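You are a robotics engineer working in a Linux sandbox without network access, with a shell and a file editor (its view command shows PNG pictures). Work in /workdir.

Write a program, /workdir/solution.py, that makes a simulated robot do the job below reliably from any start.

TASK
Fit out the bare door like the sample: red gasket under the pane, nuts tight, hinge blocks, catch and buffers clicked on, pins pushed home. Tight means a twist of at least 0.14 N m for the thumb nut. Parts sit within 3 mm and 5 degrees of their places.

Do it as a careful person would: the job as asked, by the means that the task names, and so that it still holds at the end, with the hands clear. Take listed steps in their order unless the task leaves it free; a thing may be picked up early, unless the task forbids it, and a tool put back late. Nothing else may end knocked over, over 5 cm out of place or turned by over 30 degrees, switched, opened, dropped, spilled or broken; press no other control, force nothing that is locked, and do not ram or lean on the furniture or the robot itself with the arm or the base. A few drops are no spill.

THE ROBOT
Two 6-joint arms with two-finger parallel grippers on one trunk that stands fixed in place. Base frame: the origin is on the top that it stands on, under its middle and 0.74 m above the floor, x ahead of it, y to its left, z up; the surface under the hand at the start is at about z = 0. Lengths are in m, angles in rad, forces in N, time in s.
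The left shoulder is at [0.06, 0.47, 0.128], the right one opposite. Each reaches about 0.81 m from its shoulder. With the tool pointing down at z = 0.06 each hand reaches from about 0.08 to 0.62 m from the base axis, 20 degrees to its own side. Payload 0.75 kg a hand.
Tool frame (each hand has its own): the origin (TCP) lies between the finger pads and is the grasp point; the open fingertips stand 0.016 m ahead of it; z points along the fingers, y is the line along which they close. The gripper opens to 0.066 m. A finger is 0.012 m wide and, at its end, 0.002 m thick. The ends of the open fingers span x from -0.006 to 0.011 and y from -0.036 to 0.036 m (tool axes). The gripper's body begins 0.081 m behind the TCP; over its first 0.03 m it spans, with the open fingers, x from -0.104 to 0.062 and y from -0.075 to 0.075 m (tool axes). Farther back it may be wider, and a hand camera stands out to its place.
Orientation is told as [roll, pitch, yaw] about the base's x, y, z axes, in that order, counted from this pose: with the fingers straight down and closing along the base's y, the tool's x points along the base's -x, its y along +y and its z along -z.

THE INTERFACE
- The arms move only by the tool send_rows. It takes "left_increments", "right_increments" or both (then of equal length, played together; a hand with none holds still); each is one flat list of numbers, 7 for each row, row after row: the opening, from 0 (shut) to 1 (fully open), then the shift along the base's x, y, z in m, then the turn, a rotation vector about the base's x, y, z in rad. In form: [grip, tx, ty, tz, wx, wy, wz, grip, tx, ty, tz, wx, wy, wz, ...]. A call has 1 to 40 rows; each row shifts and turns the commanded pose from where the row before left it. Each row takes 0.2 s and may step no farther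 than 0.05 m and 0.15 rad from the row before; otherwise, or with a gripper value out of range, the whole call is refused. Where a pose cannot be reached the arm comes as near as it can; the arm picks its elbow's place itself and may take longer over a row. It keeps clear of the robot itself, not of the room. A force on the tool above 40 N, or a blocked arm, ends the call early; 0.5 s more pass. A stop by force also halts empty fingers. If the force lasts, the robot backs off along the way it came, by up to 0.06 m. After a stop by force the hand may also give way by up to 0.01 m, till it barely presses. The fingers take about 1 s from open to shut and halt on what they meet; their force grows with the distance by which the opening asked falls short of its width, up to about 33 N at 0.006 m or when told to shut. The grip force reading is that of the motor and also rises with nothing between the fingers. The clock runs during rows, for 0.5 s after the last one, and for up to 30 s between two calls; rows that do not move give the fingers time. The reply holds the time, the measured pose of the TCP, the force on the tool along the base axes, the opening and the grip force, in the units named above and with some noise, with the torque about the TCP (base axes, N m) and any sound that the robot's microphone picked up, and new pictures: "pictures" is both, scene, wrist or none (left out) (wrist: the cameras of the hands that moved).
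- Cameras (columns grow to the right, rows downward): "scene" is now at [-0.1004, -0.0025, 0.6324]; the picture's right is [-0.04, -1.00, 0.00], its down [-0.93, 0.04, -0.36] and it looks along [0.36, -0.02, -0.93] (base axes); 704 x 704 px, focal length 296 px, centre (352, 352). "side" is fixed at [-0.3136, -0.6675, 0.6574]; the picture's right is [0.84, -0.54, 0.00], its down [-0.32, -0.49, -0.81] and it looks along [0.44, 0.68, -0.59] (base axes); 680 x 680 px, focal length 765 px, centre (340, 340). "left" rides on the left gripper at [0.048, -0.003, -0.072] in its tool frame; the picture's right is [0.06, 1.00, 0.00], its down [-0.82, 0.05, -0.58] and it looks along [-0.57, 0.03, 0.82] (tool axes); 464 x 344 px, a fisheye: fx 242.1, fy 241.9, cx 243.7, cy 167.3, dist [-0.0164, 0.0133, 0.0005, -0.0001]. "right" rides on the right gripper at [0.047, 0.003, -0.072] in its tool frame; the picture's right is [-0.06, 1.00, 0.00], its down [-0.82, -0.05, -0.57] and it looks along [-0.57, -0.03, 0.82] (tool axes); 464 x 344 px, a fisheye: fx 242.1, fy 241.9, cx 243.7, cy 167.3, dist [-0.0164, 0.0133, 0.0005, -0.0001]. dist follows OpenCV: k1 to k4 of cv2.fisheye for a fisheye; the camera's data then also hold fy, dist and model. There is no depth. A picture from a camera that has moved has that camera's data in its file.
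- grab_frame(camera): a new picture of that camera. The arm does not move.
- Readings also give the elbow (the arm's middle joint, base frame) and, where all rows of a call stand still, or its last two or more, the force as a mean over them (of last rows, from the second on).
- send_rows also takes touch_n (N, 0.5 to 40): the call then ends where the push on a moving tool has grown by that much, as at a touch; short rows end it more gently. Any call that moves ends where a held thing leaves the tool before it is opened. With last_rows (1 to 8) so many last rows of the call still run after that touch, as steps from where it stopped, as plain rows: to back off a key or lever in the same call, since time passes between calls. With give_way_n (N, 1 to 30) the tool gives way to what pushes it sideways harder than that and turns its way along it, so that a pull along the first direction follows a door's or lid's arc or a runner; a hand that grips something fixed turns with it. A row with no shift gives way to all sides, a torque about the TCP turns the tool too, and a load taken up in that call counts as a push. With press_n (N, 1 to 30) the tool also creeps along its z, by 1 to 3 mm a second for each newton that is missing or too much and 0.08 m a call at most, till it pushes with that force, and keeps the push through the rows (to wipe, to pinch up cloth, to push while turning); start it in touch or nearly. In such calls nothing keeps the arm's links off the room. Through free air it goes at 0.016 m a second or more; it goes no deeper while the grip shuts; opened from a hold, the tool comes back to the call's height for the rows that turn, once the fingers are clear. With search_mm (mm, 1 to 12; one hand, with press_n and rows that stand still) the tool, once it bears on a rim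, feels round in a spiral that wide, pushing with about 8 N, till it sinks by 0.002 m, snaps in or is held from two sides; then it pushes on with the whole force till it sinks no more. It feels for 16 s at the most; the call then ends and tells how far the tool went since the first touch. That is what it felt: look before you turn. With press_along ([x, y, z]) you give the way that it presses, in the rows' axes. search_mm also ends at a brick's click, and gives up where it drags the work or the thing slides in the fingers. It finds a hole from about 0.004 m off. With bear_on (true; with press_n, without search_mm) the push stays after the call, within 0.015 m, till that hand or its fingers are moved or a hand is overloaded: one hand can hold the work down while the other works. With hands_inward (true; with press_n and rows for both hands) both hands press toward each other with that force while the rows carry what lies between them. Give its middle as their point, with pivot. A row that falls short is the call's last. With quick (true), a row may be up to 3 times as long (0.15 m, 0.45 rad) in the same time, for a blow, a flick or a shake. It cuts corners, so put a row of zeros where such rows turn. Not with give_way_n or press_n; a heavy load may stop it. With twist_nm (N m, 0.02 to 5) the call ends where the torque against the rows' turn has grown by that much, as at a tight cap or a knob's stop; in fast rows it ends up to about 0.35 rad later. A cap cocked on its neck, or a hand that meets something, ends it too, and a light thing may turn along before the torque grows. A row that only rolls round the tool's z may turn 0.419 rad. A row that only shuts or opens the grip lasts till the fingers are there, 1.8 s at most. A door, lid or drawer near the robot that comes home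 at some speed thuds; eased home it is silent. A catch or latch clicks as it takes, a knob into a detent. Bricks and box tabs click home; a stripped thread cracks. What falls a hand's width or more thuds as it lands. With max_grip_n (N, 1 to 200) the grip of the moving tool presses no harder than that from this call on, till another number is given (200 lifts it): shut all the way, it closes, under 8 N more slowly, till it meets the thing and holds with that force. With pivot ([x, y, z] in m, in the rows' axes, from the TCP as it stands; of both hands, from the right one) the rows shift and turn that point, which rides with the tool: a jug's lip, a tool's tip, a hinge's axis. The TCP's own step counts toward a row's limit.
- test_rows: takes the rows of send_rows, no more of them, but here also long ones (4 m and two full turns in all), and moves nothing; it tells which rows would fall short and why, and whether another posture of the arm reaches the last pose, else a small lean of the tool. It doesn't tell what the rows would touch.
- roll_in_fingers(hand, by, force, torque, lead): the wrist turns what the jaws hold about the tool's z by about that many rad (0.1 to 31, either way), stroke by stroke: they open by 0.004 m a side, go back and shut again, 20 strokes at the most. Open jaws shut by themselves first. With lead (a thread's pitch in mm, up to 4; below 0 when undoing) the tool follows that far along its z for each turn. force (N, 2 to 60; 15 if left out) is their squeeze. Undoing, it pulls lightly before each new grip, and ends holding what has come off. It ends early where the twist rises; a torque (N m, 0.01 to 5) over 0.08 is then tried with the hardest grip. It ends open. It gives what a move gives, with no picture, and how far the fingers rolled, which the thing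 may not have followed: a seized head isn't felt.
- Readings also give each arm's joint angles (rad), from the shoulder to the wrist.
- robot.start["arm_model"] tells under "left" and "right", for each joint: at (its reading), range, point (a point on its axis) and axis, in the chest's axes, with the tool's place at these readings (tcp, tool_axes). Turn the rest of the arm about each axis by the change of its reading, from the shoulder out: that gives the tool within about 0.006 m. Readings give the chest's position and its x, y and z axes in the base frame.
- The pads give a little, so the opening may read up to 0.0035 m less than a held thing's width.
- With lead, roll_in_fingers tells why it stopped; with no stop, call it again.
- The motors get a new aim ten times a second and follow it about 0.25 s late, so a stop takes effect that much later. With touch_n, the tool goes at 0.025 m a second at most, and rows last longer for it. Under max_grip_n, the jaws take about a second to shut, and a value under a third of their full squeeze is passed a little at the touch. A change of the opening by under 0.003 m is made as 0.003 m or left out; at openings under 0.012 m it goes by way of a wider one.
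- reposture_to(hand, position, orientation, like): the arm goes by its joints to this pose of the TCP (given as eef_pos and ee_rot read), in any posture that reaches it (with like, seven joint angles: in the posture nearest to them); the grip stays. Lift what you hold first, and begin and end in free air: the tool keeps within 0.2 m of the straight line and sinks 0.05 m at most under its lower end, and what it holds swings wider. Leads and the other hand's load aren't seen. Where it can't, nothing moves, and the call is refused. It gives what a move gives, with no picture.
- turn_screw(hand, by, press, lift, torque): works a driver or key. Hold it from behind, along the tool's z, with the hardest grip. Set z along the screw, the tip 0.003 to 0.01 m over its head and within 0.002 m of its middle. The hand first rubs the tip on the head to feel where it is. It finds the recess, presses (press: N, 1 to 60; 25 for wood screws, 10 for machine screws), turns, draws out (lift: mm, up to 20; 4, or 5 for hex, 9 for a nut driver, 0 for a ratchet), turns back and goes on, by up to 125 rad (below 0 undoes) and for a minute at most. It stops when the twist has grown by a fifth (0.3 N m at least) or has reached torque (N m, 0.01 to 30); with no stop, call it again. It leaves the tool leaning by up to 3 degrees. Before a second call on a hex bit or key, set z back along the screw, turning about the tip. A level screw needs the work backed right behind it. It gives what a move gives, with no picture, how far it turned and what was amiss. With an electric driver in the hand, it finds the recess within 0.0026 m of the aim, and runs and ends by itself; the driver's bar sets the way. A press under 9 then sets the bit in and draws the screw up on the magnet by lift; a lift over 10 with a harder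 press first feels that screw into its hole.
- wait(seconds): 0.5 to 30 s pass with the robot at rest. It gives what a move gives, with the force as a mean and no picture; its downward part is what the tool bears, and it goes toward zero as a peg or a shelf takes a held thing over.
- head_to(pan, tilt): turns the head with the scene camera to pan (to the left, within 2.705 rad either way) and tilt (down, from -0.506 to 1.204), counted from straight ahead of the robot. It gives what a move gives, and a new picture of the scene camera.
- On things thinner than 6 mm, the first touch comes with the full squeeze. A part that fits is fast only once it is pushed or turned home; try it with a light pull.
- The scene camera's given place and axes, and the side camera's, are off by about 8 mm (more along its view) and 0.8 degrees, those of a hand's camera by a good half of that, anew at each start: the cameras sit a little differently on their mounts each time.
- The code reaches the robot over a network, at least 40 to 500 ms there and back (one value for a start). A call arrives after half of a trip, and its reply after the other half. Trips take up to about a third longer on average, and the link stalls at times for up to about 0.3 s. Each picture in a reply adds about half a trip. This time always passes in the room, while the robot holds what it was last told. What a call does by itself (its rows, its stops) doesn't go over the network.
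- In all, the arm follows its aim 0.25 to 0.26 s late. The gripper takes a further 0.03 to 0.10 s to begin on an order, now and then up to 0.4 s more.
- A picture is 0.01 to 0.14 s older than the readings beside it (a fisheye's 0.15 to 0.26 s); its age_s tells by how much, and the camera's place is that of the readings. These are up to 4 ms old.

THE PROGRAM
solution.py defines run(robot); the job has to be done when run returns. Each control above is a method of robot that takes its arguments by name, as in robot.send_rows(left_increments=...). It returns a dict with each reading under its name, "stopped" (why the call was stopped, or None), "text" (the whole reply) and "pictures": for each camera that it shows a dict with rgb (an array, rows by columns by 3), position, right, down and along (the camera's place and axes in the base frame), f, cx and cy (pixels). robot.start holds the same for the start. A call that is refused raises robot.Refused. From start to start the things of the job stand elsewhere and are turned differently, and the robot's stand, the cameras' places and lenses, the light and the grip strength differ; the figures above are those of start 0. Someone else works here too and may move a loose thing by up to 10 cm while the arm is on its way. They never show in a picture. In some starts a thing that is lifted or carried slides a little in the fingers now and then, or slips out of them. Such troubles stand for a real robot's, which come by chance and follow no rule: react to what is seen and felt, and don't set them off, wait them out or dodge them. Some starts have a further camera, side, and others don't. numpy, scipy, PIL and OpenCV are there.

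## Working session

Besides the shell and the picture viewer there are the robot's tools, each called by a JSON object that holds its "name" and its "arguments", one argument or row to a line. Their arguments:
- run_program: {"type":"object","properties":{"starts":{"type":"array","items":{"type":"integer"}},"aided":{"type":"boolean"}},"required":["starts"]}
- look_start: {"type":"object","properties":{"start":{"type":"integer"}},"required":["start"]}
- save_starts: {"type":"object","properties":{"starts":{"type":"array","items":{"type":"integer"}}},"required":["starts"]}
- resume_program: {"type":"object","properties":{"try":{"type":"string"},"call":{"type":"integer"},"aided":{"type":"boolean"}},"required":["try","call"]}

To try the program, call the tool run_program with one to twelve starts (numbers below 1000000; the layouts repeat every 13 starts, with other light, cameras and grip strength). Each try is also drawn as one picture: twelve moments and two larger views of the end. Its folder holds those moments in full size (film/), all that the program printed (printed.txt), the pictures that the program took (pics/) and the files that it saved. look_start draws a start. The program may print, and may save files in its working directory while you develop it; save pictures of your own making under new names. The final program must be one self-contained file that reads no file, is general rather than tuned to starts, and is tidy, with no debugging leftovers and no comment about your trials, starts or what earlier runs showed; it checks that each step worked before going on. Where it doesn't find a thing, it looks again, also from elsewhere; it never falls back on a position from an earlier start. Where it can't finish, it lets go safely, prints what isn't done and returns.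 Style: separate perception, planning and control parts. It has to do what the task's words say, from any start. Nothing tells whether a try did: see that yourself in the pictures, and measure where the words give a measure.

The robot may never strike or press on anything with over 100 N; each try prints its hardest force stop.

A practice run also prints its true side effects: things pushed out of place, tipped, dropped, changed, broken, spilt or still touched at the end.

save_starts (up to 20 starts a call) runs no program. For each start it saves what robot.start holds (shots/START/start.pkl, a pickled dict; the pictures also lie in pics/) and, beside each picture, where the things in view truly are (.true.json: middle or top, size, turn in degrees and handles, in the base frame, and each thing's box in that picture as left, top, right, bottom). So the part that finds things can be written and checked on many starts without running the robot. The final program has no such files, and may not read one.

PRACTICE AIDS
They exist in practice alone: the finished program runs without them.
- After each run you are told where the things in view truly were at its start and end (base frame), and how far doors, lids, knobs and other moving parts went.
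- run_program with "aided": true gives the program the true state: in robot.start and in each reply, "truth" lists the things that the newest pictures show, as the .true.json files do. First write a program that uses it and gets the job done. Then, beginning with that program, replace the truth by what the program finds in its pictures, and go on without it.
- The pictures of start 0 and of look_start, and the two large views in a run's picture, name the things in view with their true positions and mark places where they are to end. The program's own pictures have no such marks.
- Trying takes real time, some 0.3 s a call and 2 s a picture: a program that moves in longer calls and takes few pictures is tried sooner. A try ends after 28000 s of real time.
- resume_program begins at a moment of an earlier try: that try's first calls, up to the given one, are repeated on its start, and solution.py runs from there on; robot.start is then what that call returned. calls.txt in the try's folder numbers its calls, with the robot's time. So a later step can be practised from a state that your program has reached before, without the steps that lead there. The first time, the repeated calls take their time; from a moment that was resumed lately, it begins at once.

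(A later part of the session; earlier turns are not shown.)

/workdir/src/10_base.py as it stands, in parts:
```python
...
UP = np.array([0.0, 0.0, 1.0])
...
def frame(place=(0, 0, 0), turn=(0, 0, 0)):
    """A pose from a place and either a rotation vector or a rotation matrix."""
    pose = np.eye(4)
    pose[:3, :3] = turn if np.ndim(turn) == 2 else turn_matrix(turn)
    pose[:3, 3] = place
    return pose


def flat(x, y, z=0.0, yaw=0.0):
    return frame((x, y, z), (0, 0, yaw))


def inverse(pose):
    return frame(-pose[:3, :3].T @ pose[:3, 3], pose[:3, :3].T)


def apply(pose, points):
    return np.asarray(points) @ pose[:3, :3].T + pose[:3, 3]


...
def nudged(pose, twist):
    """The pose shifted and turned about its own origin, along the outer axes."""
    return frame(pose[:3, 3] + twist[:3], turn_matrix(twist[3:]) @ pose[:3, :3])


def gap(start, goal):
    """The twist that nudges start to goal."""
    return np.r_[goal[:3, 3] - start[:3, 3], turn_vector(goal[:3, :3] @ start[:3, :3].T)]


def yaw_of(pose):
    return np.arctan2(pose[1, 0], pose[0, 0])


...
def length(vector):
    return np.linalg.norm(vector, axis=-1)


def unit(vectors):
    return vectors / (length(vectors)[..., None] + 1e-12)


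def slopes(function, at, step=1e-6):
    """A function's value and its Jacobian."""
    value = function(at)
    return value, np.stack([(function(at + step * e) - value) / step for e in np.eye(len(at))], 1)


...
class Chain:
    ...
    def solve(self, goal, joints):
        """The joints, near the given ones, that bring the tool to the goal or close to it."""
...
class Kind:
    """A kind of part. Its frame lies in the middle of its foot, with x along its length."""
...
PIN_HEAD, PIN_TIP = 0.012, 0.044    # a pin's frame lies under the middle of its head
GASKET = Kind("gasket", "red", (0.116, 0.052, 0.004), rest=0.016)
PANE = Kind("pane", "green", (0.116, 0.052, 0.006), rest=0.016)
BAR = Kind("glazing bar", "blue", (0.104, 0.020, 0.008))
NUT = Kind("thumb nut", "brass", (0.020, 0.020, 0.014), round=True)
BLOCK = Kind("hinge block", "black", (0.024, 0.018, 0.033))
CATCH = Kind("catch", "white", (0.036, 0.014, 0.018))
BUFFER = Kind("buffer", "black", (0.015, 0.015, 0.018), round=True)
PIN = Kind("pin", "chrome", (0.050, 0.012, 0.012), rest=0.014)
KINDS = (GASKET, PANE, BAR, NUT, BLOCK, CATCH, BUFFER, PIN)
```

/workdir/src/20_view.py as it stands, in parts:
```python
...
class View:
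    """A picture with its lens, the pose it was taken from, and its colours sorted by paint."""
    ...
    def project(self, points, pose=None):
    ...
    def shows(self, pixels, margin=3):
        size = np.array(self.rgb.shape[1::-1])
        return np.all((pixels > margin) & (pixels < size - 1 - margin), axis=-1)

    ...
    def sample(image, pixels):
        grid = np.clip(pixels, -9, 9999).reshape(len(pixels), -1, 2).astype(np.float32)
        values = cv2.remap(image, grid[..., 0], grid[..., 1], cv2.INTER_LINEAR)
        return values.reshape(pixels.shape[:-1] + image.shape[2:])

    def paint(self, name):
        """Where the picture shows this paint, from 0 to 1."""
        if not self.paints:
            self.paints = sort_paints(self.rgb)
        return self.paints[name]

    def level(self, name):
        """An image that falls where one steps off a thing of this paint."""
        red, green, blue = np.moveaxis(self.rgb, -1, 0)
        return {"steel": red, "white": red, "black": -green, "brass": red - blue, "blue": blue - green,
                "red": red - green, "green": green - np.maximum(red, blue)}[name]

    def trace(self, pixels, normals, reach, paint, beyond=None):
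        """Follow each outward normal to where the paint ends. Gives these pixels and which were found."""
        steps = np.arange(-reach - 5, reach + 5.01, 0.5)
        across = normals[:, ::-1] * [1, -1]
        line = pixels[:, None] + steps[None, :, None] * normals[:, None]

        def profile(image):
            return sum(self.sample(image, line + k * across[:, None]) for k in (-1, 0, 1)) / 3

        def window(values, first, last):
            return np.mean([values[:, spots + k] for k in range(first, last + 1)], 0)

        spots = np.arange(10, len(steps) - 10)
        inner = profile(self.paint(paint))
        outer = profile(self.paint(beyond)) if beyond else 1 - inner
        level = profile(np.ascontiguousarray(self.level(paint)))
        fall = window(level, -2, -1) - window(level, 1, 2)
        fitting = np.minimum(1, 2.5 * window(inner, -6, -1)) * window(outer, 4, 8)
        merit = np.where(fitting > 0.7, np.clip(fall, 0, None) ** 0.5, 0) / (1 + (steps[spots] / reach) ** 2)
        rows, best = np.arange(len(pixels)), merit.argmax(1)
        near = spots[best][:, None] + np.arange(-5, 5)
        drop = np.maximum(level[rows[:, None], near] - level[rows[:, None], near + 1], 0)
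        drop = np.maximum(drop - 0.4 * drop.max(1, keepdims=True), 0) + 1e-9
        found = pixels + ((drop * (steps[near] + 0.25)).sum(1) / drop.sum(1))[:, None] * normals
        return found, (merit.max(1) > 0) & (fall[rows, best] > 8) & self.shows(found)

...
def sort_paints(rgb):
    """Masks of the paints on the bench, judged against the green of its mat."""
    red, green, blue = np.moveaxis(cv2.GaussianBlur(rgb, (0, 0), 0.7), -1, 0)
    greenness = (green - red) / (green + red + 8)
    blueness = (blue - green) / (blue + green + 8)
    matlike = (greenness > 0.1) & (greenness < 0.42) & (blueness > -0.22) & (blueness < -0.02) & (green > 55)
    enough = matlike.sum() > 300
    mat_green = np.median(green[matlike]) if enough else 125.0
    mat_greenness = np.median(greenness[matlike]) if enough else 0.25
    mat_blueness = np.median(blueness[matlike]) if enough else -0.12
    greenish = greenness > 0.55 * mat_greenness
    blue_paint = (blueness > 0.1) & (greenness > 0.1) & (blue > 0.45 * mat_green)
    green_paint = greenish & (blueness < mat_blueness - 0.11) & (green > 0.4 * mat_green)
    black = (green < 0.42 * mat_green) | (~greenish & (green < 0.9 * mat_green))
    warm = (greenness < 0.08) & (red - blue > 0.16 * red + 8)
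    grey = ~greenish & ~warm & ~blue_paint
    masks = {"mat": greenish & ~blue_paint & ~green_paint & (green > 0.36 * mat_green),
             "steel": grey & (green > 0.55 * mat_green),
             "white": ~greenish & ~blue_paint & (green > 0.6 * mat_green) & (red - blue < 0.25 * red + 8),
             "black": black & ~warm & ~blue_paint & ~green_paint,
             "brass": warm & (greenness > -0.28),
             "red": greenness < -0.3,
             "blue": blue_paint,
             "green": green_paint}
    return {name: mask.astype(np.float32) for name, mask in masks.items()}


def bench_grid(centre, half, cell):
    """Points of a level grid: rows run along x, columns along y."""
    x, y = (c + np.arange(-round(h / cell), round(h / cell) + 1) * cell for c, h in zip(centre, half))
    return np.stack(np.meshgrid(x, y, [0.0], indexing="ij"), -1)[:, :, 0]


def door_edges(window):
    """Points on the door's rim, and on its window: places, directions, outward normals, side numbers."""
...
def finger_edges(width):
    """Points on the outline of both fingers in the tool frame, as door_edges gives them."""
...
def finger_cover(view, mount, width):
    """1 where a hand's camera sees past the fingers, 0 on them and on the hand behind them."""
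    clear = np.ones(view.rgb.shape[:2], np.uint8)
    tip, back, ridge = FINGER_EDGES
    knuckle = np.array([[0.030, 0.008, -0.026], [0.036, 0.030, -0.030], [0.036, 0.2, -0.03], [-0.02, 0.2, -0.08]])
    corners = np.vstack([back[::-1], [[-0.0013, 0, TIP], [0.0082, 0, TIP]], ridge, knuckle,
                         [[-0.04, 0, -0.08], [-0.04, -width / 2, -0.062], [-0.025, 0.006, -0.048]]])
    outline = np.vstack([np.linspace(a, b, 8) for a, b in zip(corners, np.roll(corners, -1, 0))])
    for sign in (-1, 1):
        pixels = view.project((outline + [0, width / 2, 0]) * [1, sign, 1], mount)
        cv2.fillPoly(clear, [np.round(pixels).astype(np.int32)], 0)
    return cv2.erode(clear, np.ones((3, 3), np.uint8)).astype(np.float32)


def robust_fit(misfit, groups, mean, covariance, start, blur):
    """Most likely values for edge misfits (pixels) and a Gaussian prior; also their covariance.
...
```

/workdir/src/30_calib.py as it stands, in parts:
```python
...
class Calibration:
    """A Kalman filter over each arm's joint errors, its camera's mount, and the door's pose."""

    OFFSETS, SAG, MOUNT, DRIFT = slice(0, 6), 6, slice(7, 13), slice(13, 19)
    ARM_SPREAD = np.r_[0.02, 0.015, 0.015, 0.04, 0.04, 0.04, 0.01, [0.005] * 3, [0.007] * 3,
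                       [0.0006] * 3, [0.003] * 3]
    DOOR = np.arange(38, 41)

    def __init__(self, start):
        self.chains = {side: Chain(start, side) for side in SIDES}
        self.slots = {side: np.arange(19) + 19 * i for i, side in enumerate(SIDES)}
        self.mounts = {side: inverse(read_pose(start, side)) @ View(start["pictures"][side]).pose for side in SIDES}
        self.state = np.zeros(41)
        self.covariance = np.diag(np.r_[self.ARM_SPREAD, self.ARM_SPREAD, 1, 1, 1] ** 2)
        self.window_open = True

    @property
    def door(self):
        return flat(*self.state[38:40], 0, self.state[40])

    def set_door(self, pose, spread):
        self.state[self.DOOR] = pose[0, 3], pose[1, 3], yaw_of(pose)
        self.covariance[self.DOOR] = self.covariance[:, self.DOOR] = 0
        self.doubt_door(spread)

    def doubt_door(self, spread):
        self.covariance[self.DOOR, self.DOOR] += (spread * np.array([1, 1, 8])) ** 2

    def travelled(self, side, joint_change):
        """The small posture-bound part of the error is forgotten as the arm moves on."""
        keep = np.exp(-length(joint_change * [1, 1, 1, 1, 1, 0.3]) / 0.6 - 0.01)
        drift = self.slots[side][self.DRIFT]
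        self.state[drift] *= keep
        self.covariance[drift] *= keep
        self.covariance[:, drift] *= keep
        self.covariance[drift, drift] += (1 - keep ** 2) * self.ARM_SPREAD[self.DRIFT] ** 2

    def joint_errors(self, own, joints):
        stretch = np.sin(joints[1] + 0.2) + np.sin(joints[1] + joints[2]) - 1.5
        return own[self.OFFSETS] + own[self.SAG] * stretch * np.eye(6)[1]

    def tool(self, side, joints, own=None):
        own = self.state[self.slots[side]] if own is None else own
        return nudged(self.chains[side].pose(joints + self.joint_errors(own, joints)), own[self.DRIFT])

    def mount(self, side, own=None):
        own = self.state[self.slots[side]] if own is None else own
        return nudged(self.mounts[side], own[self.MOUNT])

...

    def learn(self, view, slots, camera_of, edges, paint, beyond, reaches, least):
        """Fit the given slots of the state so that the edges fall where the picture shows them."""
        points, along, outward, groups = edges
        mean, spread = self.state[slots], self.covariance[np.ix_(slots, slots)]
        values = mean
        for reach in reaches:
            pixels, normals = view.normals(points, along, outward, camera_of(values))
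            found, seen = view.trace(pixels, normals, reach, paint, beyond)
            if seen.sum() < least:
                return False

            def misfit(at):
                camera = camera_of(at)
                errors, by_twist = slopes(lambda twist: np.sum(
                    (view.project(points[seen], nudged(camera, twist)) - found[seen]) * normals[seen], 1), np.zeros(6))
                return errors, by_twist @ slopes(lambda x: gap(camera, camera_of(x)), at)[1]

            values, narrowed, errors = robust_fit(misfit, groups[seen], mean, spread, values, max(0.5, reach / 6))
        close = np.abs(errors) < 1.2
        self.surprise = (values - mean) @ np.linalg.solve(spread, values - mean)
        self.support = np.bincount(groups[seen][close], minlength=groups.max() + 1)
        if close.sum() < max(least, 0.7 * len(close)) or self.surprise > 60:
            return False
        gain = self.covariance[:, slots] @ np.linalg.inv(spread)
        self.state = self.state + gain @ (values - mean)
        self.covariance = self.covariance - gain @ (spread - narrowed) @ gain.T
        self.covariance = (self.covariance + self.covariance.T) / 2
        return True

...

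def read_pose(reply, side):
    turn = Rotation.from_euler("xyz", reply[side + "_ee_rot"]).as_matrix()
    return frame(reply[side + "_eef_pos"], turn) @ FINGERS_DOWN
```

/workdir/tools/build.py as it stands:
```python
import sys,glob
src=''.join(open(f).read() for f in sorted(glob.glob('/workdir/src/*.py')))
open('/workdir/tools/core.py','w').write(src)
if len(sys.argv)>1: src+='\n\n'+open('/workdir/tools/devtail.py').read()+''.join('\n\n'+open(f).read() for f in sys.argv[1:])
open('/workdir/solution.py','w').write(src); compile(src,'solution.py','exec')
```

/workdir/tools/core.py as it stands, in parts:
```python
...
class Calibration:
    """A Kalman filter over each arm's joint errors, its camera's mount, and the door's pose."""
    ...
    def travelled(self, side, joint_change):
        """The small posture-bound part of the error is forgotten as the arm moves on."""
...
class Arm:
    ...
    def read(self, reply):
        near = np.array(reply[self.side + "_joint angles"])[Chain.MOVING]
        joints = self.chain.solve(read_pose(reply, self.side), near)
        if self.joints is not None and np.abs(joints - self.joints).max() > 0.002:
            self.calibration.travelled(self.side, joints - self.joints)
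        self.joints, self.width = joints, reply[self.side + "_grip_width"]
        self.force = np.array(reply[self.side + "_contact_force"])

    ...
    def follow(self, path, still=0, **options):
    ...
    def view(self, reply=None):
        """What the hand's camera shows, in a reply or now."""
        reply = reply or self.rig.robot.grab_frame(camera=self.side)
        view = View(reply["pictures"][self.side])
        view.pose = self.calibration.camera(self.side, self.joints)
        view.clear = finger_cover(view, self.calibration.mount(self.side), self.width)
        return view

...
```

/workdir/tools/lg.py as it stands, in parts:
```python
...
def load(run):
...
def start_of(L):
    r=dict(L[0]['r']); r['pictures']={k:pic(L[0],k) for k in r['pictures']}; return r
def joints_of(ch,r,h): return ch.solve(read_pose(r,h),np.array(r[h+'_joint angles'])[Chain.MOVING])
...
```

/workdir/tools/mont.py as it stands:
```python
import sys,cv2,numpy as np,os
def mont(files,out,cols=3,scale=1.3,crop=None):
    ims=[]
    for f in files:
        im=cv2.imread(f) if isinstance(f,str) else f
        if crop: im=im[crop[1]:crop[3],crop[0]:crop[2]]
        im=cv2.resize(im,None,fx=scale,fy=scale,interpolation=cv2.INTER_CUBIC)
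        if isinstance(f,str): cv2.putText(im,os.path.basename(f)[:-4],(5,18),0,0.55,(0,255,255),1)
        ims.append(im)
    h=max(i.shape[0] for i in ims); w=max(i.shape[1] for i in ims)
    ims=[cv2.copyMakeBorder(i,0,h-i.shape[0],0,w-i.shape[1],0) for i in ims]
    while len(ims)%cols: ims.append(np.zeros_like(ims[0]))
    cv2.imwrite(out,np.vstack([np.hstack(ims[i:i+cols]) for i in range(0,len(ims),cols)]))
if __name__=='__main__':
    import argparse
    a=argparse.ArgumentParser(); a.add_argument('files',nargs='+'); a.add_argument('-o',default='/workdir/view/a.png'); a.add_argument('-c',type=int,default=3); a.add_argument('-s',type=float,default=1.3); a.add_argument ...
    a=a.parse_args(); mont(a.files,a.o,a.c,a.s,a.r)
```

View /workdir/view/a.png

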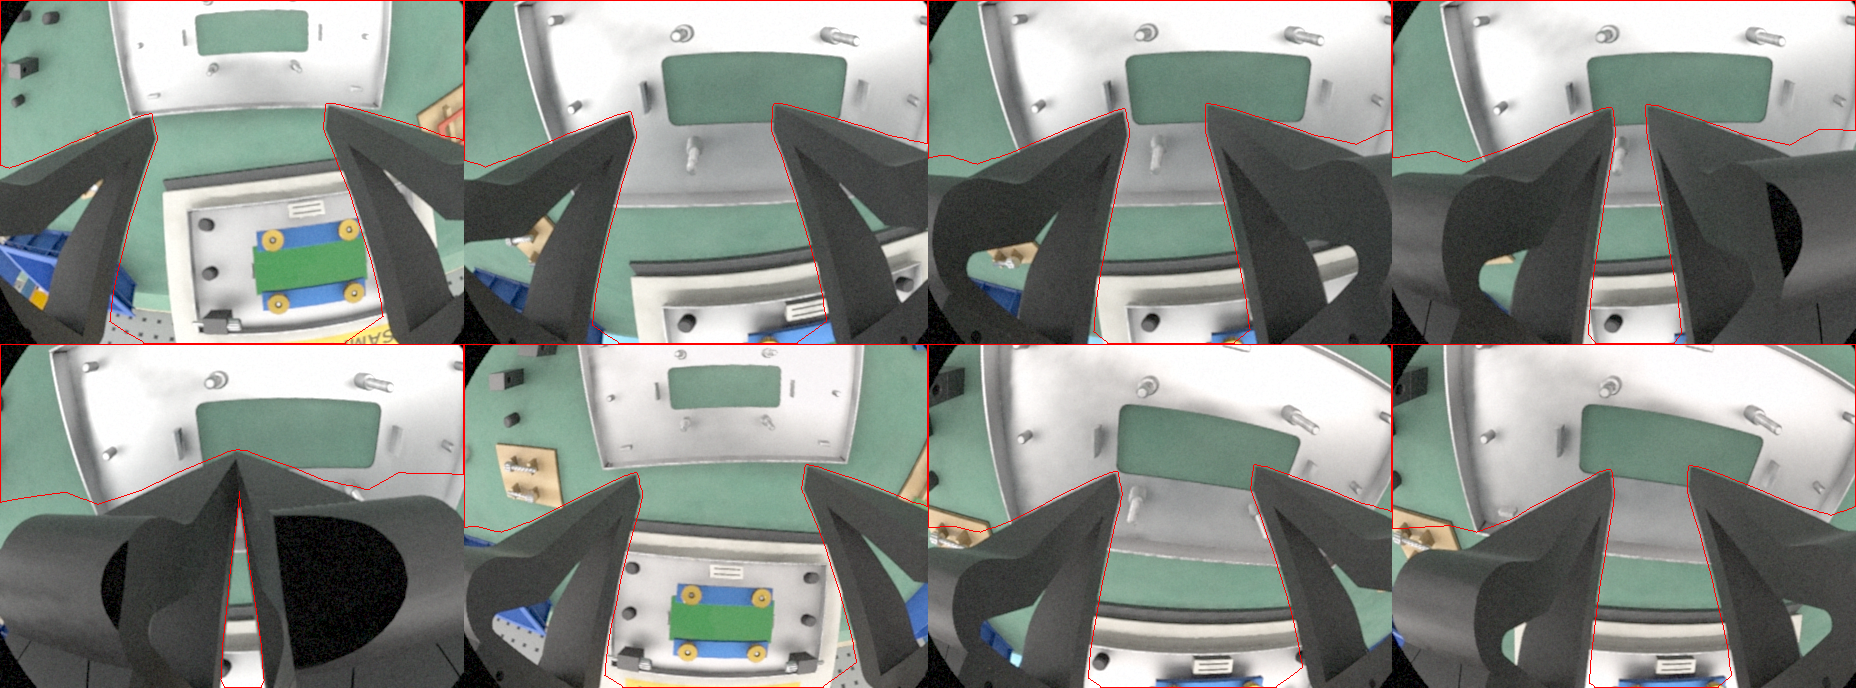

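```bash
cd /workdir; python3 - <<'E'
s=open('src/20_view.py').read()
s=s.replace("""    knuckle = np.array([[0.030, 0.008, -0.026], [0.036, 0.030, -0.030], [0.036, 0.2, -0.03], [-0.02, 0.2, -0.08]])
""","""    knuckle = 1e-3 * np.array([[18, 25, -31], [23, 28, -37], [23, 200, -38], [-20, 200, -80]])
""")
s=s.replace("""    clear = np.ones(view.rgb.shape[:2], np.uint8)
    tip, back""","""    clear = cv2.circle(np.zeros(view.rgb.shape[:2], np.uint8), view.centre.astype(int).tolist(), 245, 1, -1)
    _, back""")
s=s.replace('''        return {"steel": red, "white": red, "black": -green, "brass": red - blue, "blue": blue - green,
                "red": red - green, "green": green - np.maximum(red, blue)}[name]''','''        if name == "chrome":
            return self.rgb.min(-1) - self.rgb.max(-1)
        return {"steel": red, "white": red, "black": -green, "brass": red - green, "blue": blue - green,
                "red": red - green, "green": green - np.maximum(red, blue)}[name]''')
s=s.replace('''        return found, (merit.max(1) > 0) & (fall[rows, best] > 8) & self.shows(found)''','''        clear = np.minimum(self.sample(self.clear, found), self.sample(self.clear, found + 2 * normals)) > 0.99
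        return found, (merit.max(1) > 0) & (fall[rows, best] > 8) & self.shows(found) & clear''')
s=s.replace('''             "brass": warm''','''             "chrome": ~greenish & ~blue_paint & (red - blue < 0.17 * red + 8),
             "brass": warm''')
s+='''

def part_edges(kind, eye):
    """Points on a part's outline as seen from a place in its own frame, as door_edges gives them."""
    bodies = kind.bodies
    ahead = unit(np.vstack(bodies).mean(0) - eye)
    across = np.linalg.svd(ahead[None])[2][1:]

    def flatten(points):
        return (1e3 * ((points - eye) @ across.T) / ((points - eye) @ ahead)[..., None]).astype(np.float32)

    hulls = [body[cv2.convexHull(flatten(body), returnPoints=False)[:, 0]] for body in bodies]
    rows, spacing = [], max(0.0007, kind.size[1] / 30)
    for number, hull in enumerate(hulls):
        others = [flatten(other) for other in hulls if other is not hull]
        for a, b in zip(hull, np.roll(hull, -1, 0)):
            count = max(1, int(length(b - a) / spacing))
            shares = (np.arange(count) + 0.5) / count
            direction = flatten(b) - flatten(a)
            group = 8 * number + int(np.round(np.arctan2(*direction) / (np.pi / 4))) % 8
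            for point in a + shares[:, None] * (b - a):
                if all(cv2.pointPolygonTest(other, flatten(point).tolist(), True) < -8 for other in others):
                    rows.append(np.r_[point, unit(b - a), point - bodies[number].mean(0), group])
    rows = np.array(rows)
    return rows[:, :3], rows[:, 3:6], rows[:, 6:9], rows[:, 9].astype(int)


@dataclass
class Fit:
    """Values at which a model's edges fall where a picture shows them."""
    values: np.ndarray
    covariance: np.ndarray
    surprise: float         # their squared distance from the prior, in its own spreads
    support: np.ndarray     # how many points of each side agree
    share: float            # the share of the points in clear view that agree


def fit_edges(view, edges, camera_of, mean, covariance, paint, beyond, reaches, least):
    """Fit values, for which camera_of gives the camera's pose in the model's frame. None if it is not seen."""
    points, along, outward, groups = edges
    values = mean
    for reach in reaches:
        pixels, normals = view.normals(points, along, outward, camera_of(values))
        found, seen = view.trace(pixels, normals, reach, paint, beyond)
        if seen.sum() < least:
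            return None

        def misfit(at):
            camera = camera_of(at)
            errors, by_twist = slopes(lambda twist: np.sum(
                (view.project(points[seen], nudged(camera, twist)) - found[seen]) * normals[seen], 1), np.zeros(6))
            return errors, by_twist @ slopes(lambda x: gap(camera, camera_of(x)), at)[1]

        values, narrowed, errors = robust_fit(misfit, groups[seen], mean, covariance, values, max(0.5, reach / 6))
    close = np.abs(errors) < 1.2
    if close.sum() < max(least, 0.6 * len(close)):
        return None
    in_view = view.shows(pixels) & (view.sample(view.clear, pixels + 2 * normals) > 0.99)
    return Fit(values, narrowed, (values - mean) @ np.linalg.solve(covariance, values - mean),
               np.bincount(groups[seen][close], minlength=groups.max() + 1), close.sum() / max(in_view.sum(), 1))
'''
open('src/20_view.py','w').write(s)
s=open('src/30_calib.py').read()
a=s.index('    def learn(self'); b=s.index('def read_pose')
s=s[:a]+'''    def learn(self, view, slots, edges, camera_of, paint, beyond, reaches, least):
        """Fit the given slots of the state to a picture, and let the rest of the state follow."""
        mean, spread = self.state[slots], self.covariance[np.ix_(slots, slots)]
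        fit = fit_edges(view, edges, camera_of, mean, spread, paint, beyond, reaches, least)
        if fit is None or fit.surprise > 50:
            return None
        gain = self.covariance[:, slots] @ np.linalg.inv(spread)
        self.state = self.state + gain @ (fit.values - mean)
        self.covariance = self.covariance - gain @ (spread - fit.covariance) @ gain.T
        self.covariance = (self.covariance + self.covariance.T) / 2
        return fit

    def learn_fingers(self, view, side, width):
        def mount_of(values):
            return nudged(self.mounts[side], values)

        return self.learn(view, self.slots[side][self.MOUNT], finger_edges(width), mount_of, "black", None,
                          (30, 20, 10, 5, 3), 60)

    def learn_thing(self, view, side, joints, thing, height, *looks):
        """Learn from the door or a part that stands at a known height."""
        def camera_of(values):
            camera = self.tool(side, joints, values[:19]) @ self.mount(side, values[:19])
            return inverse(flat(*values[19:21], height, values[21])) @ camera

        edges, *rest = looks
        fit = self.learn(view, np.r_[self.slots[side], thing], edges, camera_of, *rest)
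        view.pose = self.camera(side, joints)
        return fit

    def learn_door(self, view, side, joints, reaches=(8, 4, 3)):
        return self.learn_thing(view, side, joints, self.DOOR, 0, door_edges(self.window_open), "steel", "mat",
                                reaches, 30)

    def learn_part(self, view, side, joints, kind, height, reaches=(6, 3, 2)):
        edges = part_edges(kind, (inverse(self.place(self.PART, height)) @ self.camera(side, joints))[:3, 3])
        return self.learn_thing(view, side, joints, self.PART, height, edges, kind.paint, None, reaches,
                                0.25 * len(edges[0]))


'''+s[b:]
s=s.replace("DOOR = np.arange(38, 41)","DOOR, PART = np.arange(38, 41), np.arange(41, 44)")
s=s.replace("np.zeros(41)","np.zeros(44)").replace("self.ARM_SPREAD, 1, 1, 1]","self.ARM_SPREAD, np.ones(6)]")
a=s.index('    @property\n    def door'); b=s.index('    def travelled')
s=s[:a]+'''    @property
    def door(self):
        return self.place(self.DOOR)

    def place(self, thing, height=0.0):
        x, y, yaw = self.state[thing]
        return flat(x, y, height, yaw)

    def assume(self, thing, pose, spread, turn):
        """Begin anew with the door or a part at about this pose."""
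        self.state[thing] = pose[0, 3], pose[1, 3], yaw_of(pose)
        self.covariance[thing] = self.covariance[:, thing] = 0
        self.doubt(thing, spread, turn)

    def doubt(self, thing, spread, turn):
        self.covariance[thing, thing] += np.array([spread, spread, turn]) ** 2

'''+s[b:]
s=s.replace("its camera's mount, and the door's pose.","its camera's mount, the door's pose and that of a part.")
open('src/30_calib.py','w').write(s)
E
cat > src/35_parts.py <<'E'


# ======================================================================================================
# Perception: the loose parts
# ======================================================================================================

def footprints(view, kind, centre, half, cell, height):
    """Outlines on the bench, in m, of the spots above which a thing of this paint and height may stand."""
    grid = bench_grid(centre, half, cell)
    image = view.paint(kind.paint) * view.clear
    levels = (0.5,) if kind is PIN else (0.1, 0.5, 0.9)
    cover = 1.0
    for level in levels:
        pixels = view.project(grid + UP * (height + level * kind.size[2]))
        cover = np.minimum(cover, view.sample(image, pixels) * view.shows(pixels, 0))
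    mask = (cover > 0.4).astype(np.uint8)
    bridge = max(1, int((0.006 if kind in (GASKET, PANE) else 0.002) / cell / 2)) * 2 + 1
    mask = cv2.morphologyEx(mask, cv2.MORPH_CLOSE, np.ones((bridge, bridge), np.uint8))
    contours, _ = cv2.findContours(mask, cv2.RETR_EXTERNAL, cv2.CHAIN_APPROX_NONE)
    return [grid[contour[:, 0, 1], contour[:, 0, 0], :2] for contour in contours if len(contour) > 8]


def spot_parts(view, kind, centre, half, height=None):
    """Rough poses of the parts of a kind that a picture shows within a rectangle, the best match first."""
    height = kind.rest if height is None else height
    blur = length(view.pose[:3, 3] - np.r_[centre, height]) / view.focal[0]
    cell = float(np.clip(blur / 2, 0.0005, 0.001))
    found = []
    for outline in footprints(view, kind, centre, np.array(half) + kind.size[0] / 2, cell, height):
        middle, sides, angle = cv2.minAreaRect((1e3 * outline).astype(np.float32))
        yaw = np.radians(angle) + (np.pi / 2 if sides[1] > sides[0] else 0)
        errors = (np.sort(sides)[::-1] / 1e3 + cell - kind.size[:2]) / (0.0012 + blur + 0.04 * np.array(kind.size[:2]))
        if length(errors) < 2.2:
            pose = flat(*np.array(middle) / 1e3, height, yaw)
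            found.append((length(errors), head_first(pose, outline) if kind is PIN else pose))
    return [pose for _, pose in sorted(found, key=lambda entry: entry[0])]


def head_first(middle, outline):
    """The frame of a pin, from the pose of its middle and its outline."""
    local = apply(inverse(middle), np.c_[outline, np.zeros(len(outline))])
    ends = [np.ptp(local[sign * local[:, 0] > 0.008, 1]) for sign in (-1, 1)]
    return middle @ flat(0, 0, 0, 0 if ends[0] > ends[1] else np.pi) @ flat((PIN_HEAD - PIN.size[0]) / 2, 0)
E
cat > /tmp/t5.py <<'E'
from lg import *
import json
NAMES={'window gasket':GASKET,'laser window pane':PANE,'glazing bar':BAR,'thumb nut':NUT,'hinge block':BLOCK,'magnetic catch':CATCH,'rubber buffer':BUFFER,'hinge pin':PIN}
for s in range(20):
    st=pickle.load(open(f'shots/{s}/start.pkl','rb')); T=json.load(open(f'shots/{s}/pics/000_scene.true.json'))
    T=T if isinstance(T,list) else T['things']
    v=View(st['pictures']['scene']); out=[]
    for n,k in NAMES.items():
        P=spot_parts(v,k,(0.19,0),(0.24,0.42)); tr=[t for t in T if t['name']==n]
        mid=[apply(p,[0.019 if k is PIN else 0,0,0])[:2] for p in P]
        miss=[t['centre'][:2] for t in tr if not any(length(m-t['centre'][:2])<0.025 for m in mid)]
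        extra=[np.round(m,2).tolist() for m in mid if not any(length(m-t['centre'][:2])<0.025 for t in tr)]
        if miss or (extra and not(k is BUFFER and len(extra)==2)): out.append(f'{k.name}: miss {miss} extra {extra if len(extra)<5 else len(extra)}')
    print(s,'; '.join(out))
E
python3 tools/build.py; time ./py /tmp/t5.py
```

```text
0 gasket: miss [[0.308, 0.232]] extra []; pane: miss [] extra [[0.46, -0.0]]; thumb nut: miss [[-0.011, -0.111]] extra [[0.43, 0.04], [0.43, -0.04]]; catch: miss [] extra [[-0.03, -0.42]]; buffer: miss [] extra [[0.4, 0.11], [-0.02, -0.34], [0.4, -0.11], [0.17, -0.34]]; pin: miss [[0.339, -0.267]] extra [[0.23, 0.24]]
1 pane: miss [] extra [[0.46, 0.07]]; thumb nut: miss [] extra [[0.42, 0.03], [0.42, 0.11]]; hinge block: miss [] extra [[0.44, -0.35]]; buffer: miss [] extra [[0.39, -0.04], [0.01, -0.25], [0.44, -0.35], [0.37, 0.07]]; pin: miss [[0.248, -0.2], [0.28, -0.226]] extra []
2 pane: miss [] extra [[0.46, 0.01]]; thumb nut: miss [] extra [[0.42, 0.05], [0.42, -0.03]]; catch: miss [] extra [[0.33, -0.24]]; buffer: miss [] extra [[0.4, 0.12], [0.16, -0.38], [0.4, -0.1], [0.09, -0.25]]; pin: miss [[0.332, -0.25]] extra []
3 pane: miss [] extra [[0.46, 0.07]]; thumb nut: miss [[-0.01, -0.096]] extra [[0.43, 0.11], [0.43, 0.03]]; catch: miss [] extra [[0.4, -0.18]]; buffer: miss [] extra 5; pin: miss [[0.394, -0.192]] extra [[0.35, -0.12]]
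4 gasket: miss [[0.231, 0.344]] extra []; pane: miss [] extra [[0.46, 0.05]]; thumb nut: miss [[0.007, -0.105], [-0.002, -0.158], [-0.007, -0.321]] extra [[0.43, 0.01], [0.43, 0.09]]; buffer: miss [] extra [[0.4, 0.16], [0.41, -0.06], [0.23, -0.34], [0.11, -0.19]]; pin: miss [[0.364, -0.209]] extra []
5 pane: miss [] extra [[0.46, 0.0]]; thumb nut: miss [] extra [[0.43, -0.04], [0.43, 0.04]]; hinge block: miss [] extra [[0.38, 0.11]]; catch: miss [] extra [[-0.01, -0.4]]; buffer: miss [] extra 5
6 pane: miss [] extra [[0.46, 0.05]]; thumb nut: miss [[-0.018, -0.175], [-0.003, -0.351]] extra [[0.42, 0.01], [0.42, 0.09]]; buffer: miss [] extra [[0.1, -0.33], [0.04, -0.16], [0.4, -0.06], [0.4, 0.16]]; pin: miss [[0.387, -0.191]] extra [[0.37, -0.14], [0.29, 0.37]]
7 pane: miss [] extra [[0.46, 0.05]]; thumb nut: miss [[-0.017, -0.194]] extra [[0.43, 0.09], [0.43, 0.01]]; catch: miss [] extra [[0.12, -0.43]]; buffer: miss [] extra 5; pin: miss [] extra [[0.18, 0.21]]
8 gasket: miss [[0.194, 0.303]] extra [[0.21, 0.33]]; pane: miss [[0.273, 0.277]] extra [[0.29, 0.3]]; glazing bar: miss [[0.077, 0.305]] extra [[0.09, 0.33]]; thumb nut: miss [[0.022, -0.103]] extra []; buffer: miss [] extra [[0.07, -0.31], [0.43, -0.1], [0.11, -0.29], [0.33, 0.11]]; pin: miss [[0.296, -0.276]] extra []
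9 pane: miss [] extra [[0.46, 0.06]]; thumb nut: miss [] extra [[0.43, 0.1], [0.43, 0.02]]; buffer: miss [] extra [[0.4, 0.16], [0.06, -0.27], [0.4, -0.05], [0.21, -0.2]]
10 gasket: miss [[0.205, 0.355]] extra []; hinge block: miss [] extra [[0.41, 0.18]]; buffer: miss [] extra [[0.42, -0.05], [0.2, -0.28], [0.16, -0.3], [0.42, 0.18]]; pin: miss [[0.286, -0.173]] extra [[0.43, 0.44], [0.22, 0.29], [0.28, 0.3]]
11 thumb nut: miss [[-0.016, -0.152], [-0.012, -0.25]] extra [[0.43, 0.09], [0.43, 0.01]]; catch: miss [] extra [[0.3, -0.2]]; buffer: miss [] extra [[0.41, -0.06], [0.41, 0.16], [0.09, -0.23], [0.18, -0.24]]; pin: miss [] extra [[0.03, -0.31]]
12 gasket: miss [[0.261, 0.327]] extra []; thumb nut: miss [] extra [[0.43, 0.02]]; hinge block: miss [] extra [[0.4, -0.06], [0.4, 0.17]]; catch: miss [] extra [[0.27, -0.18], [0.25, -0.13]]; buffer: miss [] extra [[0.18, -0.28], [0.17, -0.32], [0.41, -0.06]]; pin: miss [[0.234, -0.193], [0.272, -0.176]] extra [[0.27, 0.25], [0.34, 0.28]]
13 thumb nut: miss [] extra [[0.44, 0.03]]; buffer: miss [] extra 5; pin: miss [[0.339, -0.267]] extra [[0.14, -0.37]]
14 gasket: miss [[0.233, 0.345]] extra []; buffer: miss [] extra 5; pin: miss [[0.28, -0.226]] extra [[0.23, -0.18], [0.32, 0.41]]
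15 gasket: miss [[0.174, 0.273]] extra []; thumb nut: miss [[-0.013, -0.293]] extra [[0.43, 0.05], [0.43, -0.04]]; buffer: miss [] extra [[0.41, 0.12], [0.41, -0.11], [0.1, -0.26], [0.16, -0.39]]; pin: miss [[0.332, -0.25]] extra [[0.12, 0.28]]
16 thumb nut: miss [[-0.01, -0.096]] extra [[0.43, 0.11], [0.43, 0.03]]; buffer: miss [] extra [[0.41, -0.05], [0.41, 0.18], [0.14, -0.27], [0.02, -0.32]]; pin: miss [[0.394, -0.192]] extra [[0.2, 0.4]]
17 pane: miss [] extra [[0.47, 0.06]]; thumb nut: miss [[0.007, -0.105], [-0.002, -0.158], [-0.007, -0.321]] extra [[0.43, 0.1], [0.43, 0.02]]; catch: miss [] extra [[-0.01, 0.4]]; buffer: miss [] extra [[0.41, -0.06], [0.41, 0.16], [0.11, -0.18], [0.23, -0.33]]; pin: miss [[0.364, -0.209]] extra []
18 glazing bar: miss [] extra [[0.47, -0.38]]; hinge block: miss [] extra [[0.41, 0.13], [0.41, -0.1]]; catch: miss [] extra [[-0.0, -0.39]]; pin: miss [[0.279, -0.259]] extra [[0.3, -0.22]]
19 gasket: miss [[0.289, 0.321]] extra []; pane: miss [] extra [[0.46, 0.05]]; thumb nut: miss [[-0.018, -0.175], [-0.003, -0.351]] extra [[0.43, 0.0], [0.43, 0.09]]; hinge block: miss [] extra [[0.29, 0.13]]; buffer: miss [] extra 5; pin: miss [[0.387, -0.191]] extra [[0.32, -0.23]]
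real	0m18.706s
user	0m16.057s
sys	0m1.370s
```

```bash
cd /workdir; cat > tools/paintview.py <<'E'
from lg import *
COL={'mat':(0,90,0),'steel':(150,150,150),'black':(0,0,0),'white':(255,255,255),'wood':(40,90,140),'brass':(0,220,255),'red':(0,0,255),'blue':(255,60,0),'green':(0,255,0)}
def painted(v):
    im=np.full(v.rgb.shape,(200,0,200),np.uint8); v.paint('mat')
    for k,c in COL.items():
        if k in v.paints: im[v.paints[k]>0.5]=c
    return im
E
cat > /tmp/z.py <<'E'
from paintview import *
from mont import mont
ims=[]
for s in (0,4,12,19):
    st=pickle.load(open(f'shots/{s}/start.pkl','rb')); v=View(st['pictures']['scene'])
    ims+=[v.rgb.astype(np.uint8)[240:450,150:560,::-1].copy(),painted(v)[240:450,150:560]]
mont(ims,'view/a.png',2,2.0)
E
./py /tmp/z.py
```

```text
(no output)
```

View /workdir/view/a.png

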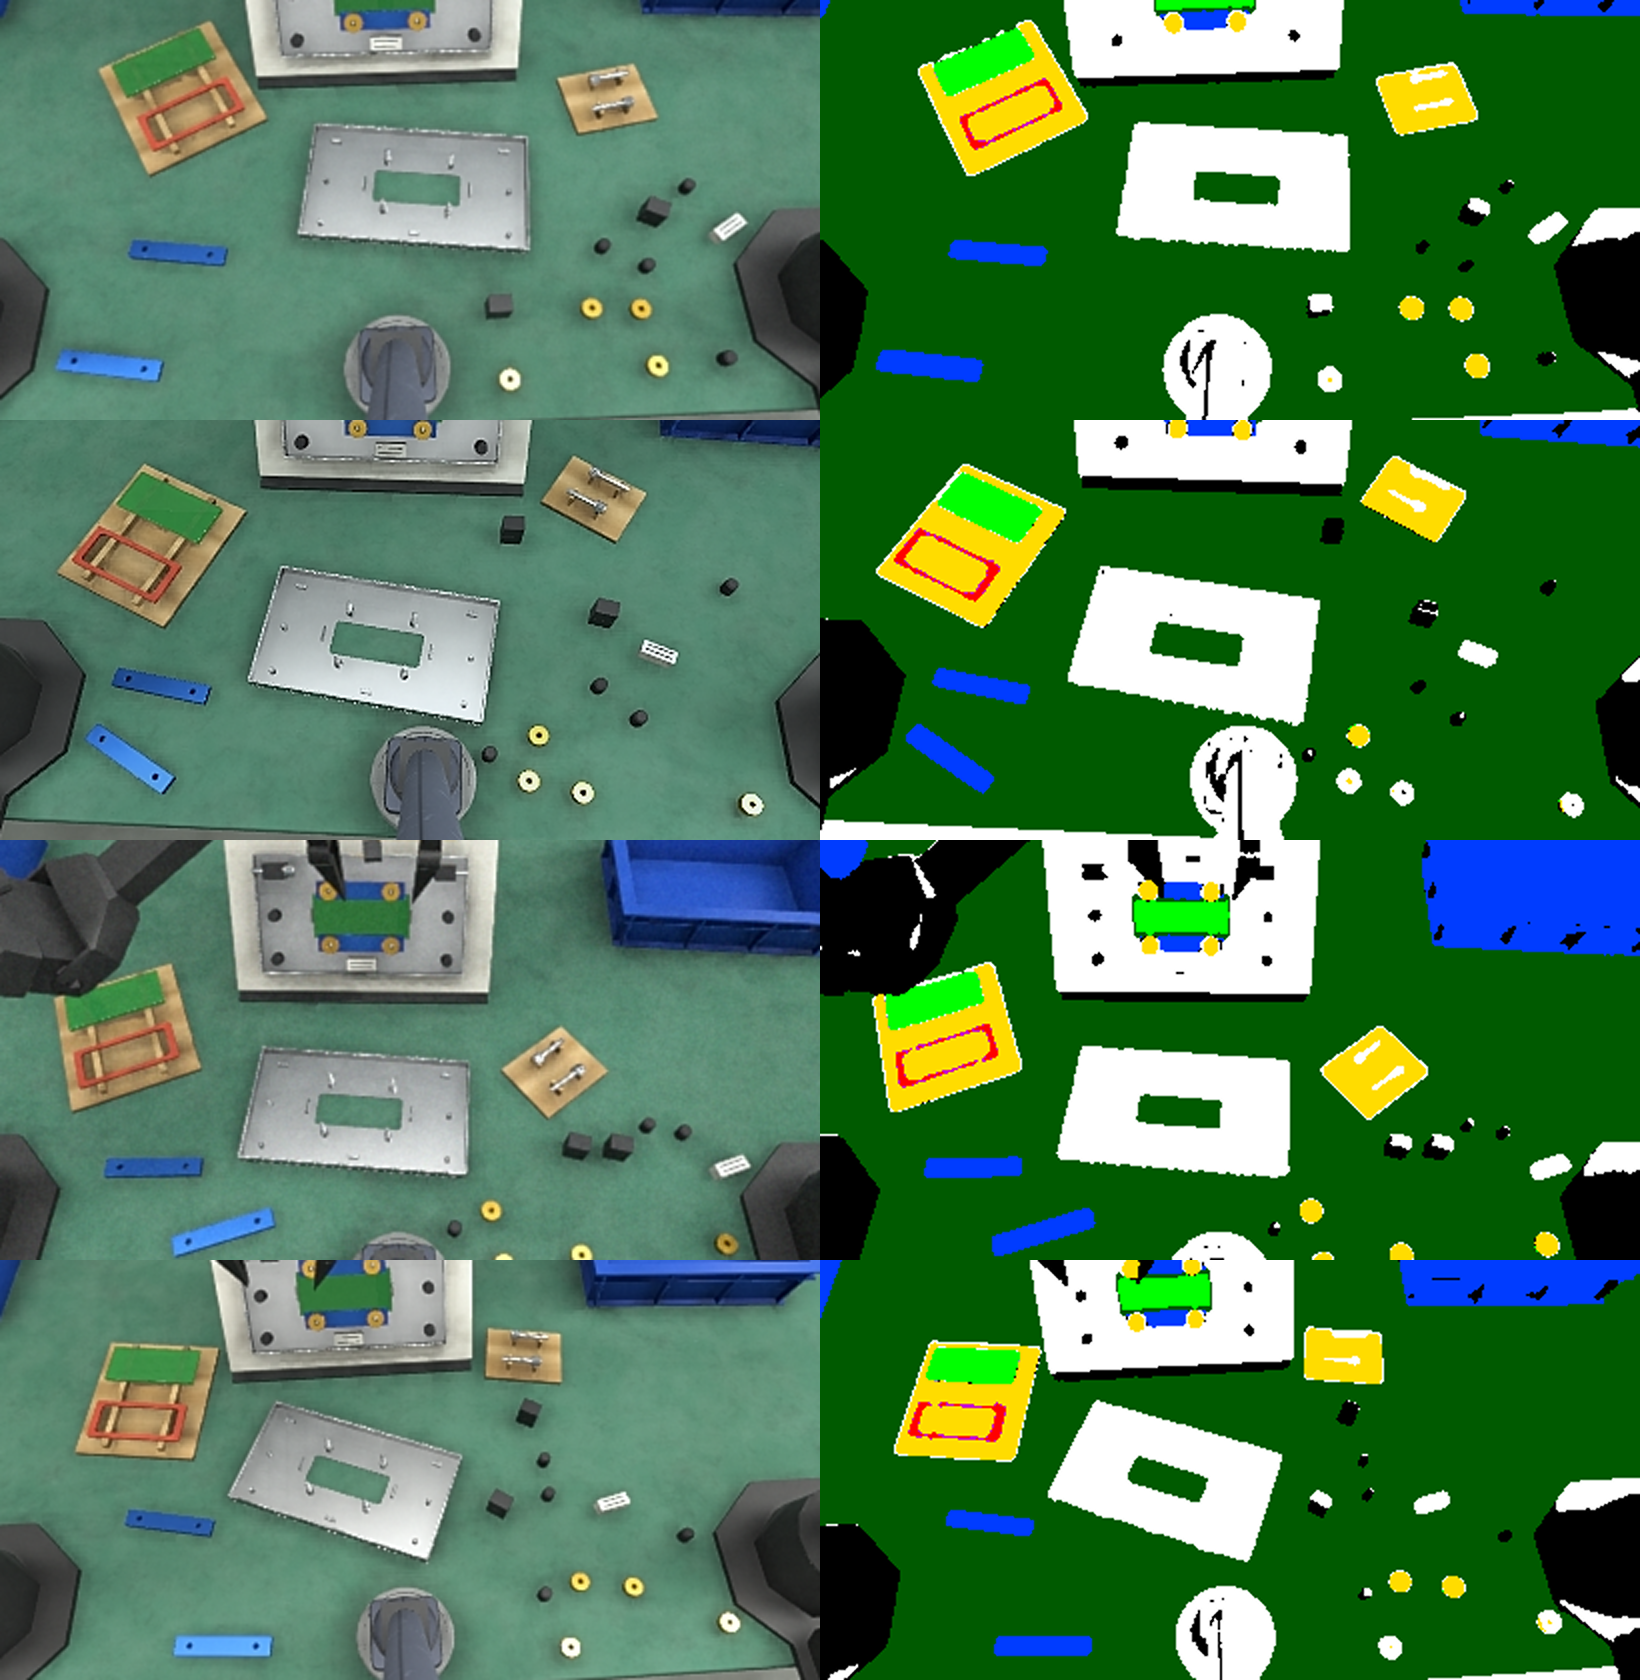

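```bash
cd /workdir; python3 - <<'E'
s=open('src/20_view.py').read()
a=s.index('    warm = (greenness'); b=s.index('    return {name: mask')
s=s[:a]+'''    warm = (greenness < 0.08) & (red - blue > 0.16 * red + 8)
    red_paint = (greenness < -0.16) & (red - green > 1.2 * (green - blue) + 8)
    grey = ~greenish & ~warm & ~blue_paint
    masks = {"mat": greenish & ~blue_paint & ~green_paint & (green > 0.36 * mat_green),
             "steel": grey & (green > 0.55 * mat_green),
             "white": ~greenish & ~blue_paint & (green > 0.6 * mat_green) & (red - blue < 0.25 * red + 8),
             "black": black & ~warm & ~blue_paint & ~green_paint,
             "chrome": grey,
             "wood": warm & ~red_paint,
             "brass": (warm & ~red_paint) | (grey & (green > 1.15 * mat_green)),
             "red": red_paint,
             "blue": blue_paint,
             "green": green_paint}
'''+s[b:]
open('src/20_view.py','w').write(s)
s=open('src/10_base.py').read()
s=s.replace('KINDS = (','CRADLE = Kind("cradle of the pins", "wood", (0.090, 0.080, 0.004))\nKINDS = (')
open('src/10_base.py','w').write(s)
E
sed -i "s/'hinge pin':PIN}/'hinge pin':CRADLE}/; s/(0.19,0),(0.24,0.42)/(0.19,0),(0.24,0.42)/" /tmp/t5.py
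python3 - <<'E'
s=open('/tmp/t5.py').read()
s=s.replace("        miss=","        mid=[m for m in mid if not(m[0]>0.36 and -0.14<m[1]<0.2)]\n        if k is CRADLE: tr=[dict(centre=np.mean([t['centre'] for t in tr],0))]\n        miss=").replace('0.025','0.035')
open('/tmp/t5.py','w').write(s)
E
python3 tools/build.py; ./py /tmp/t5.py
cat > /tmp/t6.py <<'E'
from paintview import *
from mont import mont
import time
NAMES={'window gasket':GASKET,'laser window pane':PANE,'glazing bar':BAR,'thumb nut':NUT,'hinge block':BLOCK,'magnetic catch':CATCH,'rubber buffer':BUFFER,'hinge pin':PIN}
ims=[]
for s in map(int,sys.argv[1].split(',')):
    L=load(f'005_start{s}'); st=start_of(L); C=Calibration(st); p=L[-1]['pre']; C.state[:41]=p['state']; C.covariance[:41,:41]=p['cov']; last=None; lq={}
    for e in L:
        if e.get('tag') not in NAMES or not e['r']['pictures']: continue
        k=NAMES[e['tag']]; h=list(e['r']['pictures'])[0]; q=joints_of(C.chains[h],e['r'],h); v=View(pic(e,h)); t0=time.time()
        if h in lq: C.travelled(h,q-lq[h])
        lq[h]=q; v.pose=C.camera(h,q); v.clear=finger_cover(v,C.mount(h),e['r'][h+'_grip_width']); T=C.tool(h,q)
        P=spot_parts(v,k,T[:2,3],(0.04,0.04)); P.sort(key=lambda p:length(p[:2,3]-T[:2,3]))
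        first=k is not last; last=k
        if first:
            if not P: print(s,k.name,'NOT SPOTTED'); last=None; ims.append(painted(v)[:200,100:364]); continue
            C.assume(C.PART,P[0],0.004,0.1)
        b=inverse(C.place(C.PART))@T; f=C.learn_part(v,h,q,k,k.rest); d=gap(b,inverse(C.place(C.PART))@C.tool(h,q))*1e3
        if not first or not f or f.share<0.6: print(s,'%-12s'%k.name,len(P),'FAIL' if not f else '%.0f %.2f'%(f.surprise,f.share),d,'%.2fs'%(time.time()-t0))
        if len(sys.argv)>2 and (not first):
            P=C.place(C.PART,k.rest); pts=part_edges(k,(inverse(P)@v.pose)[:3,3])[0]; px=v.project(apply(P,pts)); c=np.clip(px.mean(0).astype(int)-55,0,None)
            im=cv2.resize(v.rgb.astype(np.uint8)[c[1]:c[1]+110,c[0]:c[0]+110,::-1],None,fx=3,fy=3,interpolation=cv2.INTER_CUBIC)
            for x in (px-c+.5)*3-.5: cv2.circle(im,tuple(np.round(x).astype(int).tolist()),1,(0,0,255),-1)
            if k.size[0]<0.1: ims.append(im)
if ims: mont(ims,'view/a.png',5,1.0)
E
./py /tmp/t6.py 0,3,5 1
```

```text
0 catch: miss [] extra [[-0.03, -0.42]]; cradle of the pins: miss [array([ 0.3, -0.3])] extra []
1 hinge block: miss [] extra [[0.44, -0.35]]
2 catch: miss [] extra [[0.33, -0.24]]
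3 catch: miss [] extra [[0.4, -0.18]]; buffer: miss [] extra [[0.13, -0.26], [0.01, -0.3], [0.26, 0.21]]
4 
5 catch: miss [] extra [[-0.01, -0.4]]
6 
7 catch: miss [] extra [[0.12, -0.43]]; cradle of the pins: miss [array([ 0.3, -0.2])] extra []
8 gasket: miss [[0.194, 0.303]] extra []; buffer: miss [] extra [[0.07, -0.31], [0.11, -0.29], [0.33, 0.11]]; cradle of the pins: miss [array([ 0.3, -0.3])] extra []
9 
10 
11 catch: miss [] extra [[0.3, -0.2]]; cradle of the pins: miss [array([ 0.3, -0.2])] extra []
12 catch: miss [] extra [[0.27, -0.18], [0.25, -0.13]]; cradle of the pins: miss [array([ 0.3, -0.2])] extra []
13 buffer: miss [] extra [[0.0, -0.35], [0.2, -0.35], [-0.05, -0.43]]; cradle of the pins: miss [array([ 0.3, -0.3])] extra []
14 
15 
16 
17 catch: miss [] extra [[-0.01, 0.4]]
18 glazing bar: miss [] extra [[0.47, -0.38]]; catch: miss [] extra [[-0.0, -0.39]]; cradle of the pins: miss [array([ 0.3, -0.3])] extra []
19 hinge block: miss [] extra [[0.29, 0.13]]
0 pin          2 2 0.79 [-0.1  0.0  0.5  0.3 -0.1 -4.4] 0.14s
0 hinge block  1 3 0.99 [ 0.0  0.7  0.2 -0.8  5.3  2.0] 0.11s
0 catch        1 12 0.95 [ 0.2 -0.1  0.7 12.1  4.0 -3.4] 0.10s
0 thumb nut    1 1 1.00 [-0.3  0.4  0.2  0.4  2.4 16.5] 0.10s
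0 buffer       1 12 1.00 [  -0.4   -1.3    1.6    3.1    2.7 -110.9] 0.11s
0 gasket       1 2 1.00 [ 0.2 -0.3 -0.7  1.6  0.4  0.8] 0.14s
0 pane         1 1 0.99 [-0.1 -0.4 -0.2  1.7 -0.1  1.2] 0.15s
0 glazing bar  1 FAIL [ 0.0  0.0  0.0  0.0  0.0  0.0] 0.07s
3 pin          2 3 0.83 [ 0.4  0.3  1.0  0.8  1.2  1.1] 0.13s
3 hinge block  1 2 0.91 [-0.7 -0.0 -0.4 -0.0 -1.7  2.9] 0.10s
3 catch        1 5 1.00 [-0.2 -0.9  0.6  5.2 -0.1 -3.4] 0.10s
3 thumb nut    1 4 0.84 [-0.8 -0.5 -0.7  0.1  3.1  2.4] 0.10s
3 buffer       1 FAIL [ 0.0  0.0  0.0  0.0  0.0  0.0] 0.03s
3 gasket       1 2 1.01 [ 0.2 -0.5 -0.5  2.4  2.0  1.0] 0.19s
3 pane         1 1 0.83 [ 0.1 -0.6  0.2  0.1  1.3  0.5] 0.16s
3 glazing bar  1 3 1.00 [ 0.6 -0.0 -0.2 -3.2  6.3 -0.3] 0.14s
5 pin          2 1 0.82 [ 0.4  0.2  0.2  0.1  0.4 -3.2] 0.15s
5 hinge block  1 3 0.98 [-0.7 -0.5 -0.4  4.0  2.0 -1.9] 0.14s
5 catch        1 FAIL [ 0.0  0.0  0.0  0.0  0.0  0.0] 0.16s
5 catch        1 12 0.92 [-0.5  0.0  1.7  9.8  3.9 -3.0] 0.17s
5 thumb nut    1 3 0.83 [ -0.3  -1.2  -0.5  -1.1   2.6 -30.9] 0.11s
5 buffer       2 8 0.99 [ -0.1  -0.2   1.6   0.0   3.0 -33.7] 0.10s
5 gasket       1 2 1.00 [ 0.0 -0.7 -0.5  0.7  0.8  2.0] 0.14s
5 pane         1 3 0.86 [ 0.4 -1.1 -0.0  0.7  0.6  3.0] 0.16s
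5 glazing bar  1 4 1.00 [-0.3 -0.9  0.3 -0.8 -0.7  4.8] 0.19s
```

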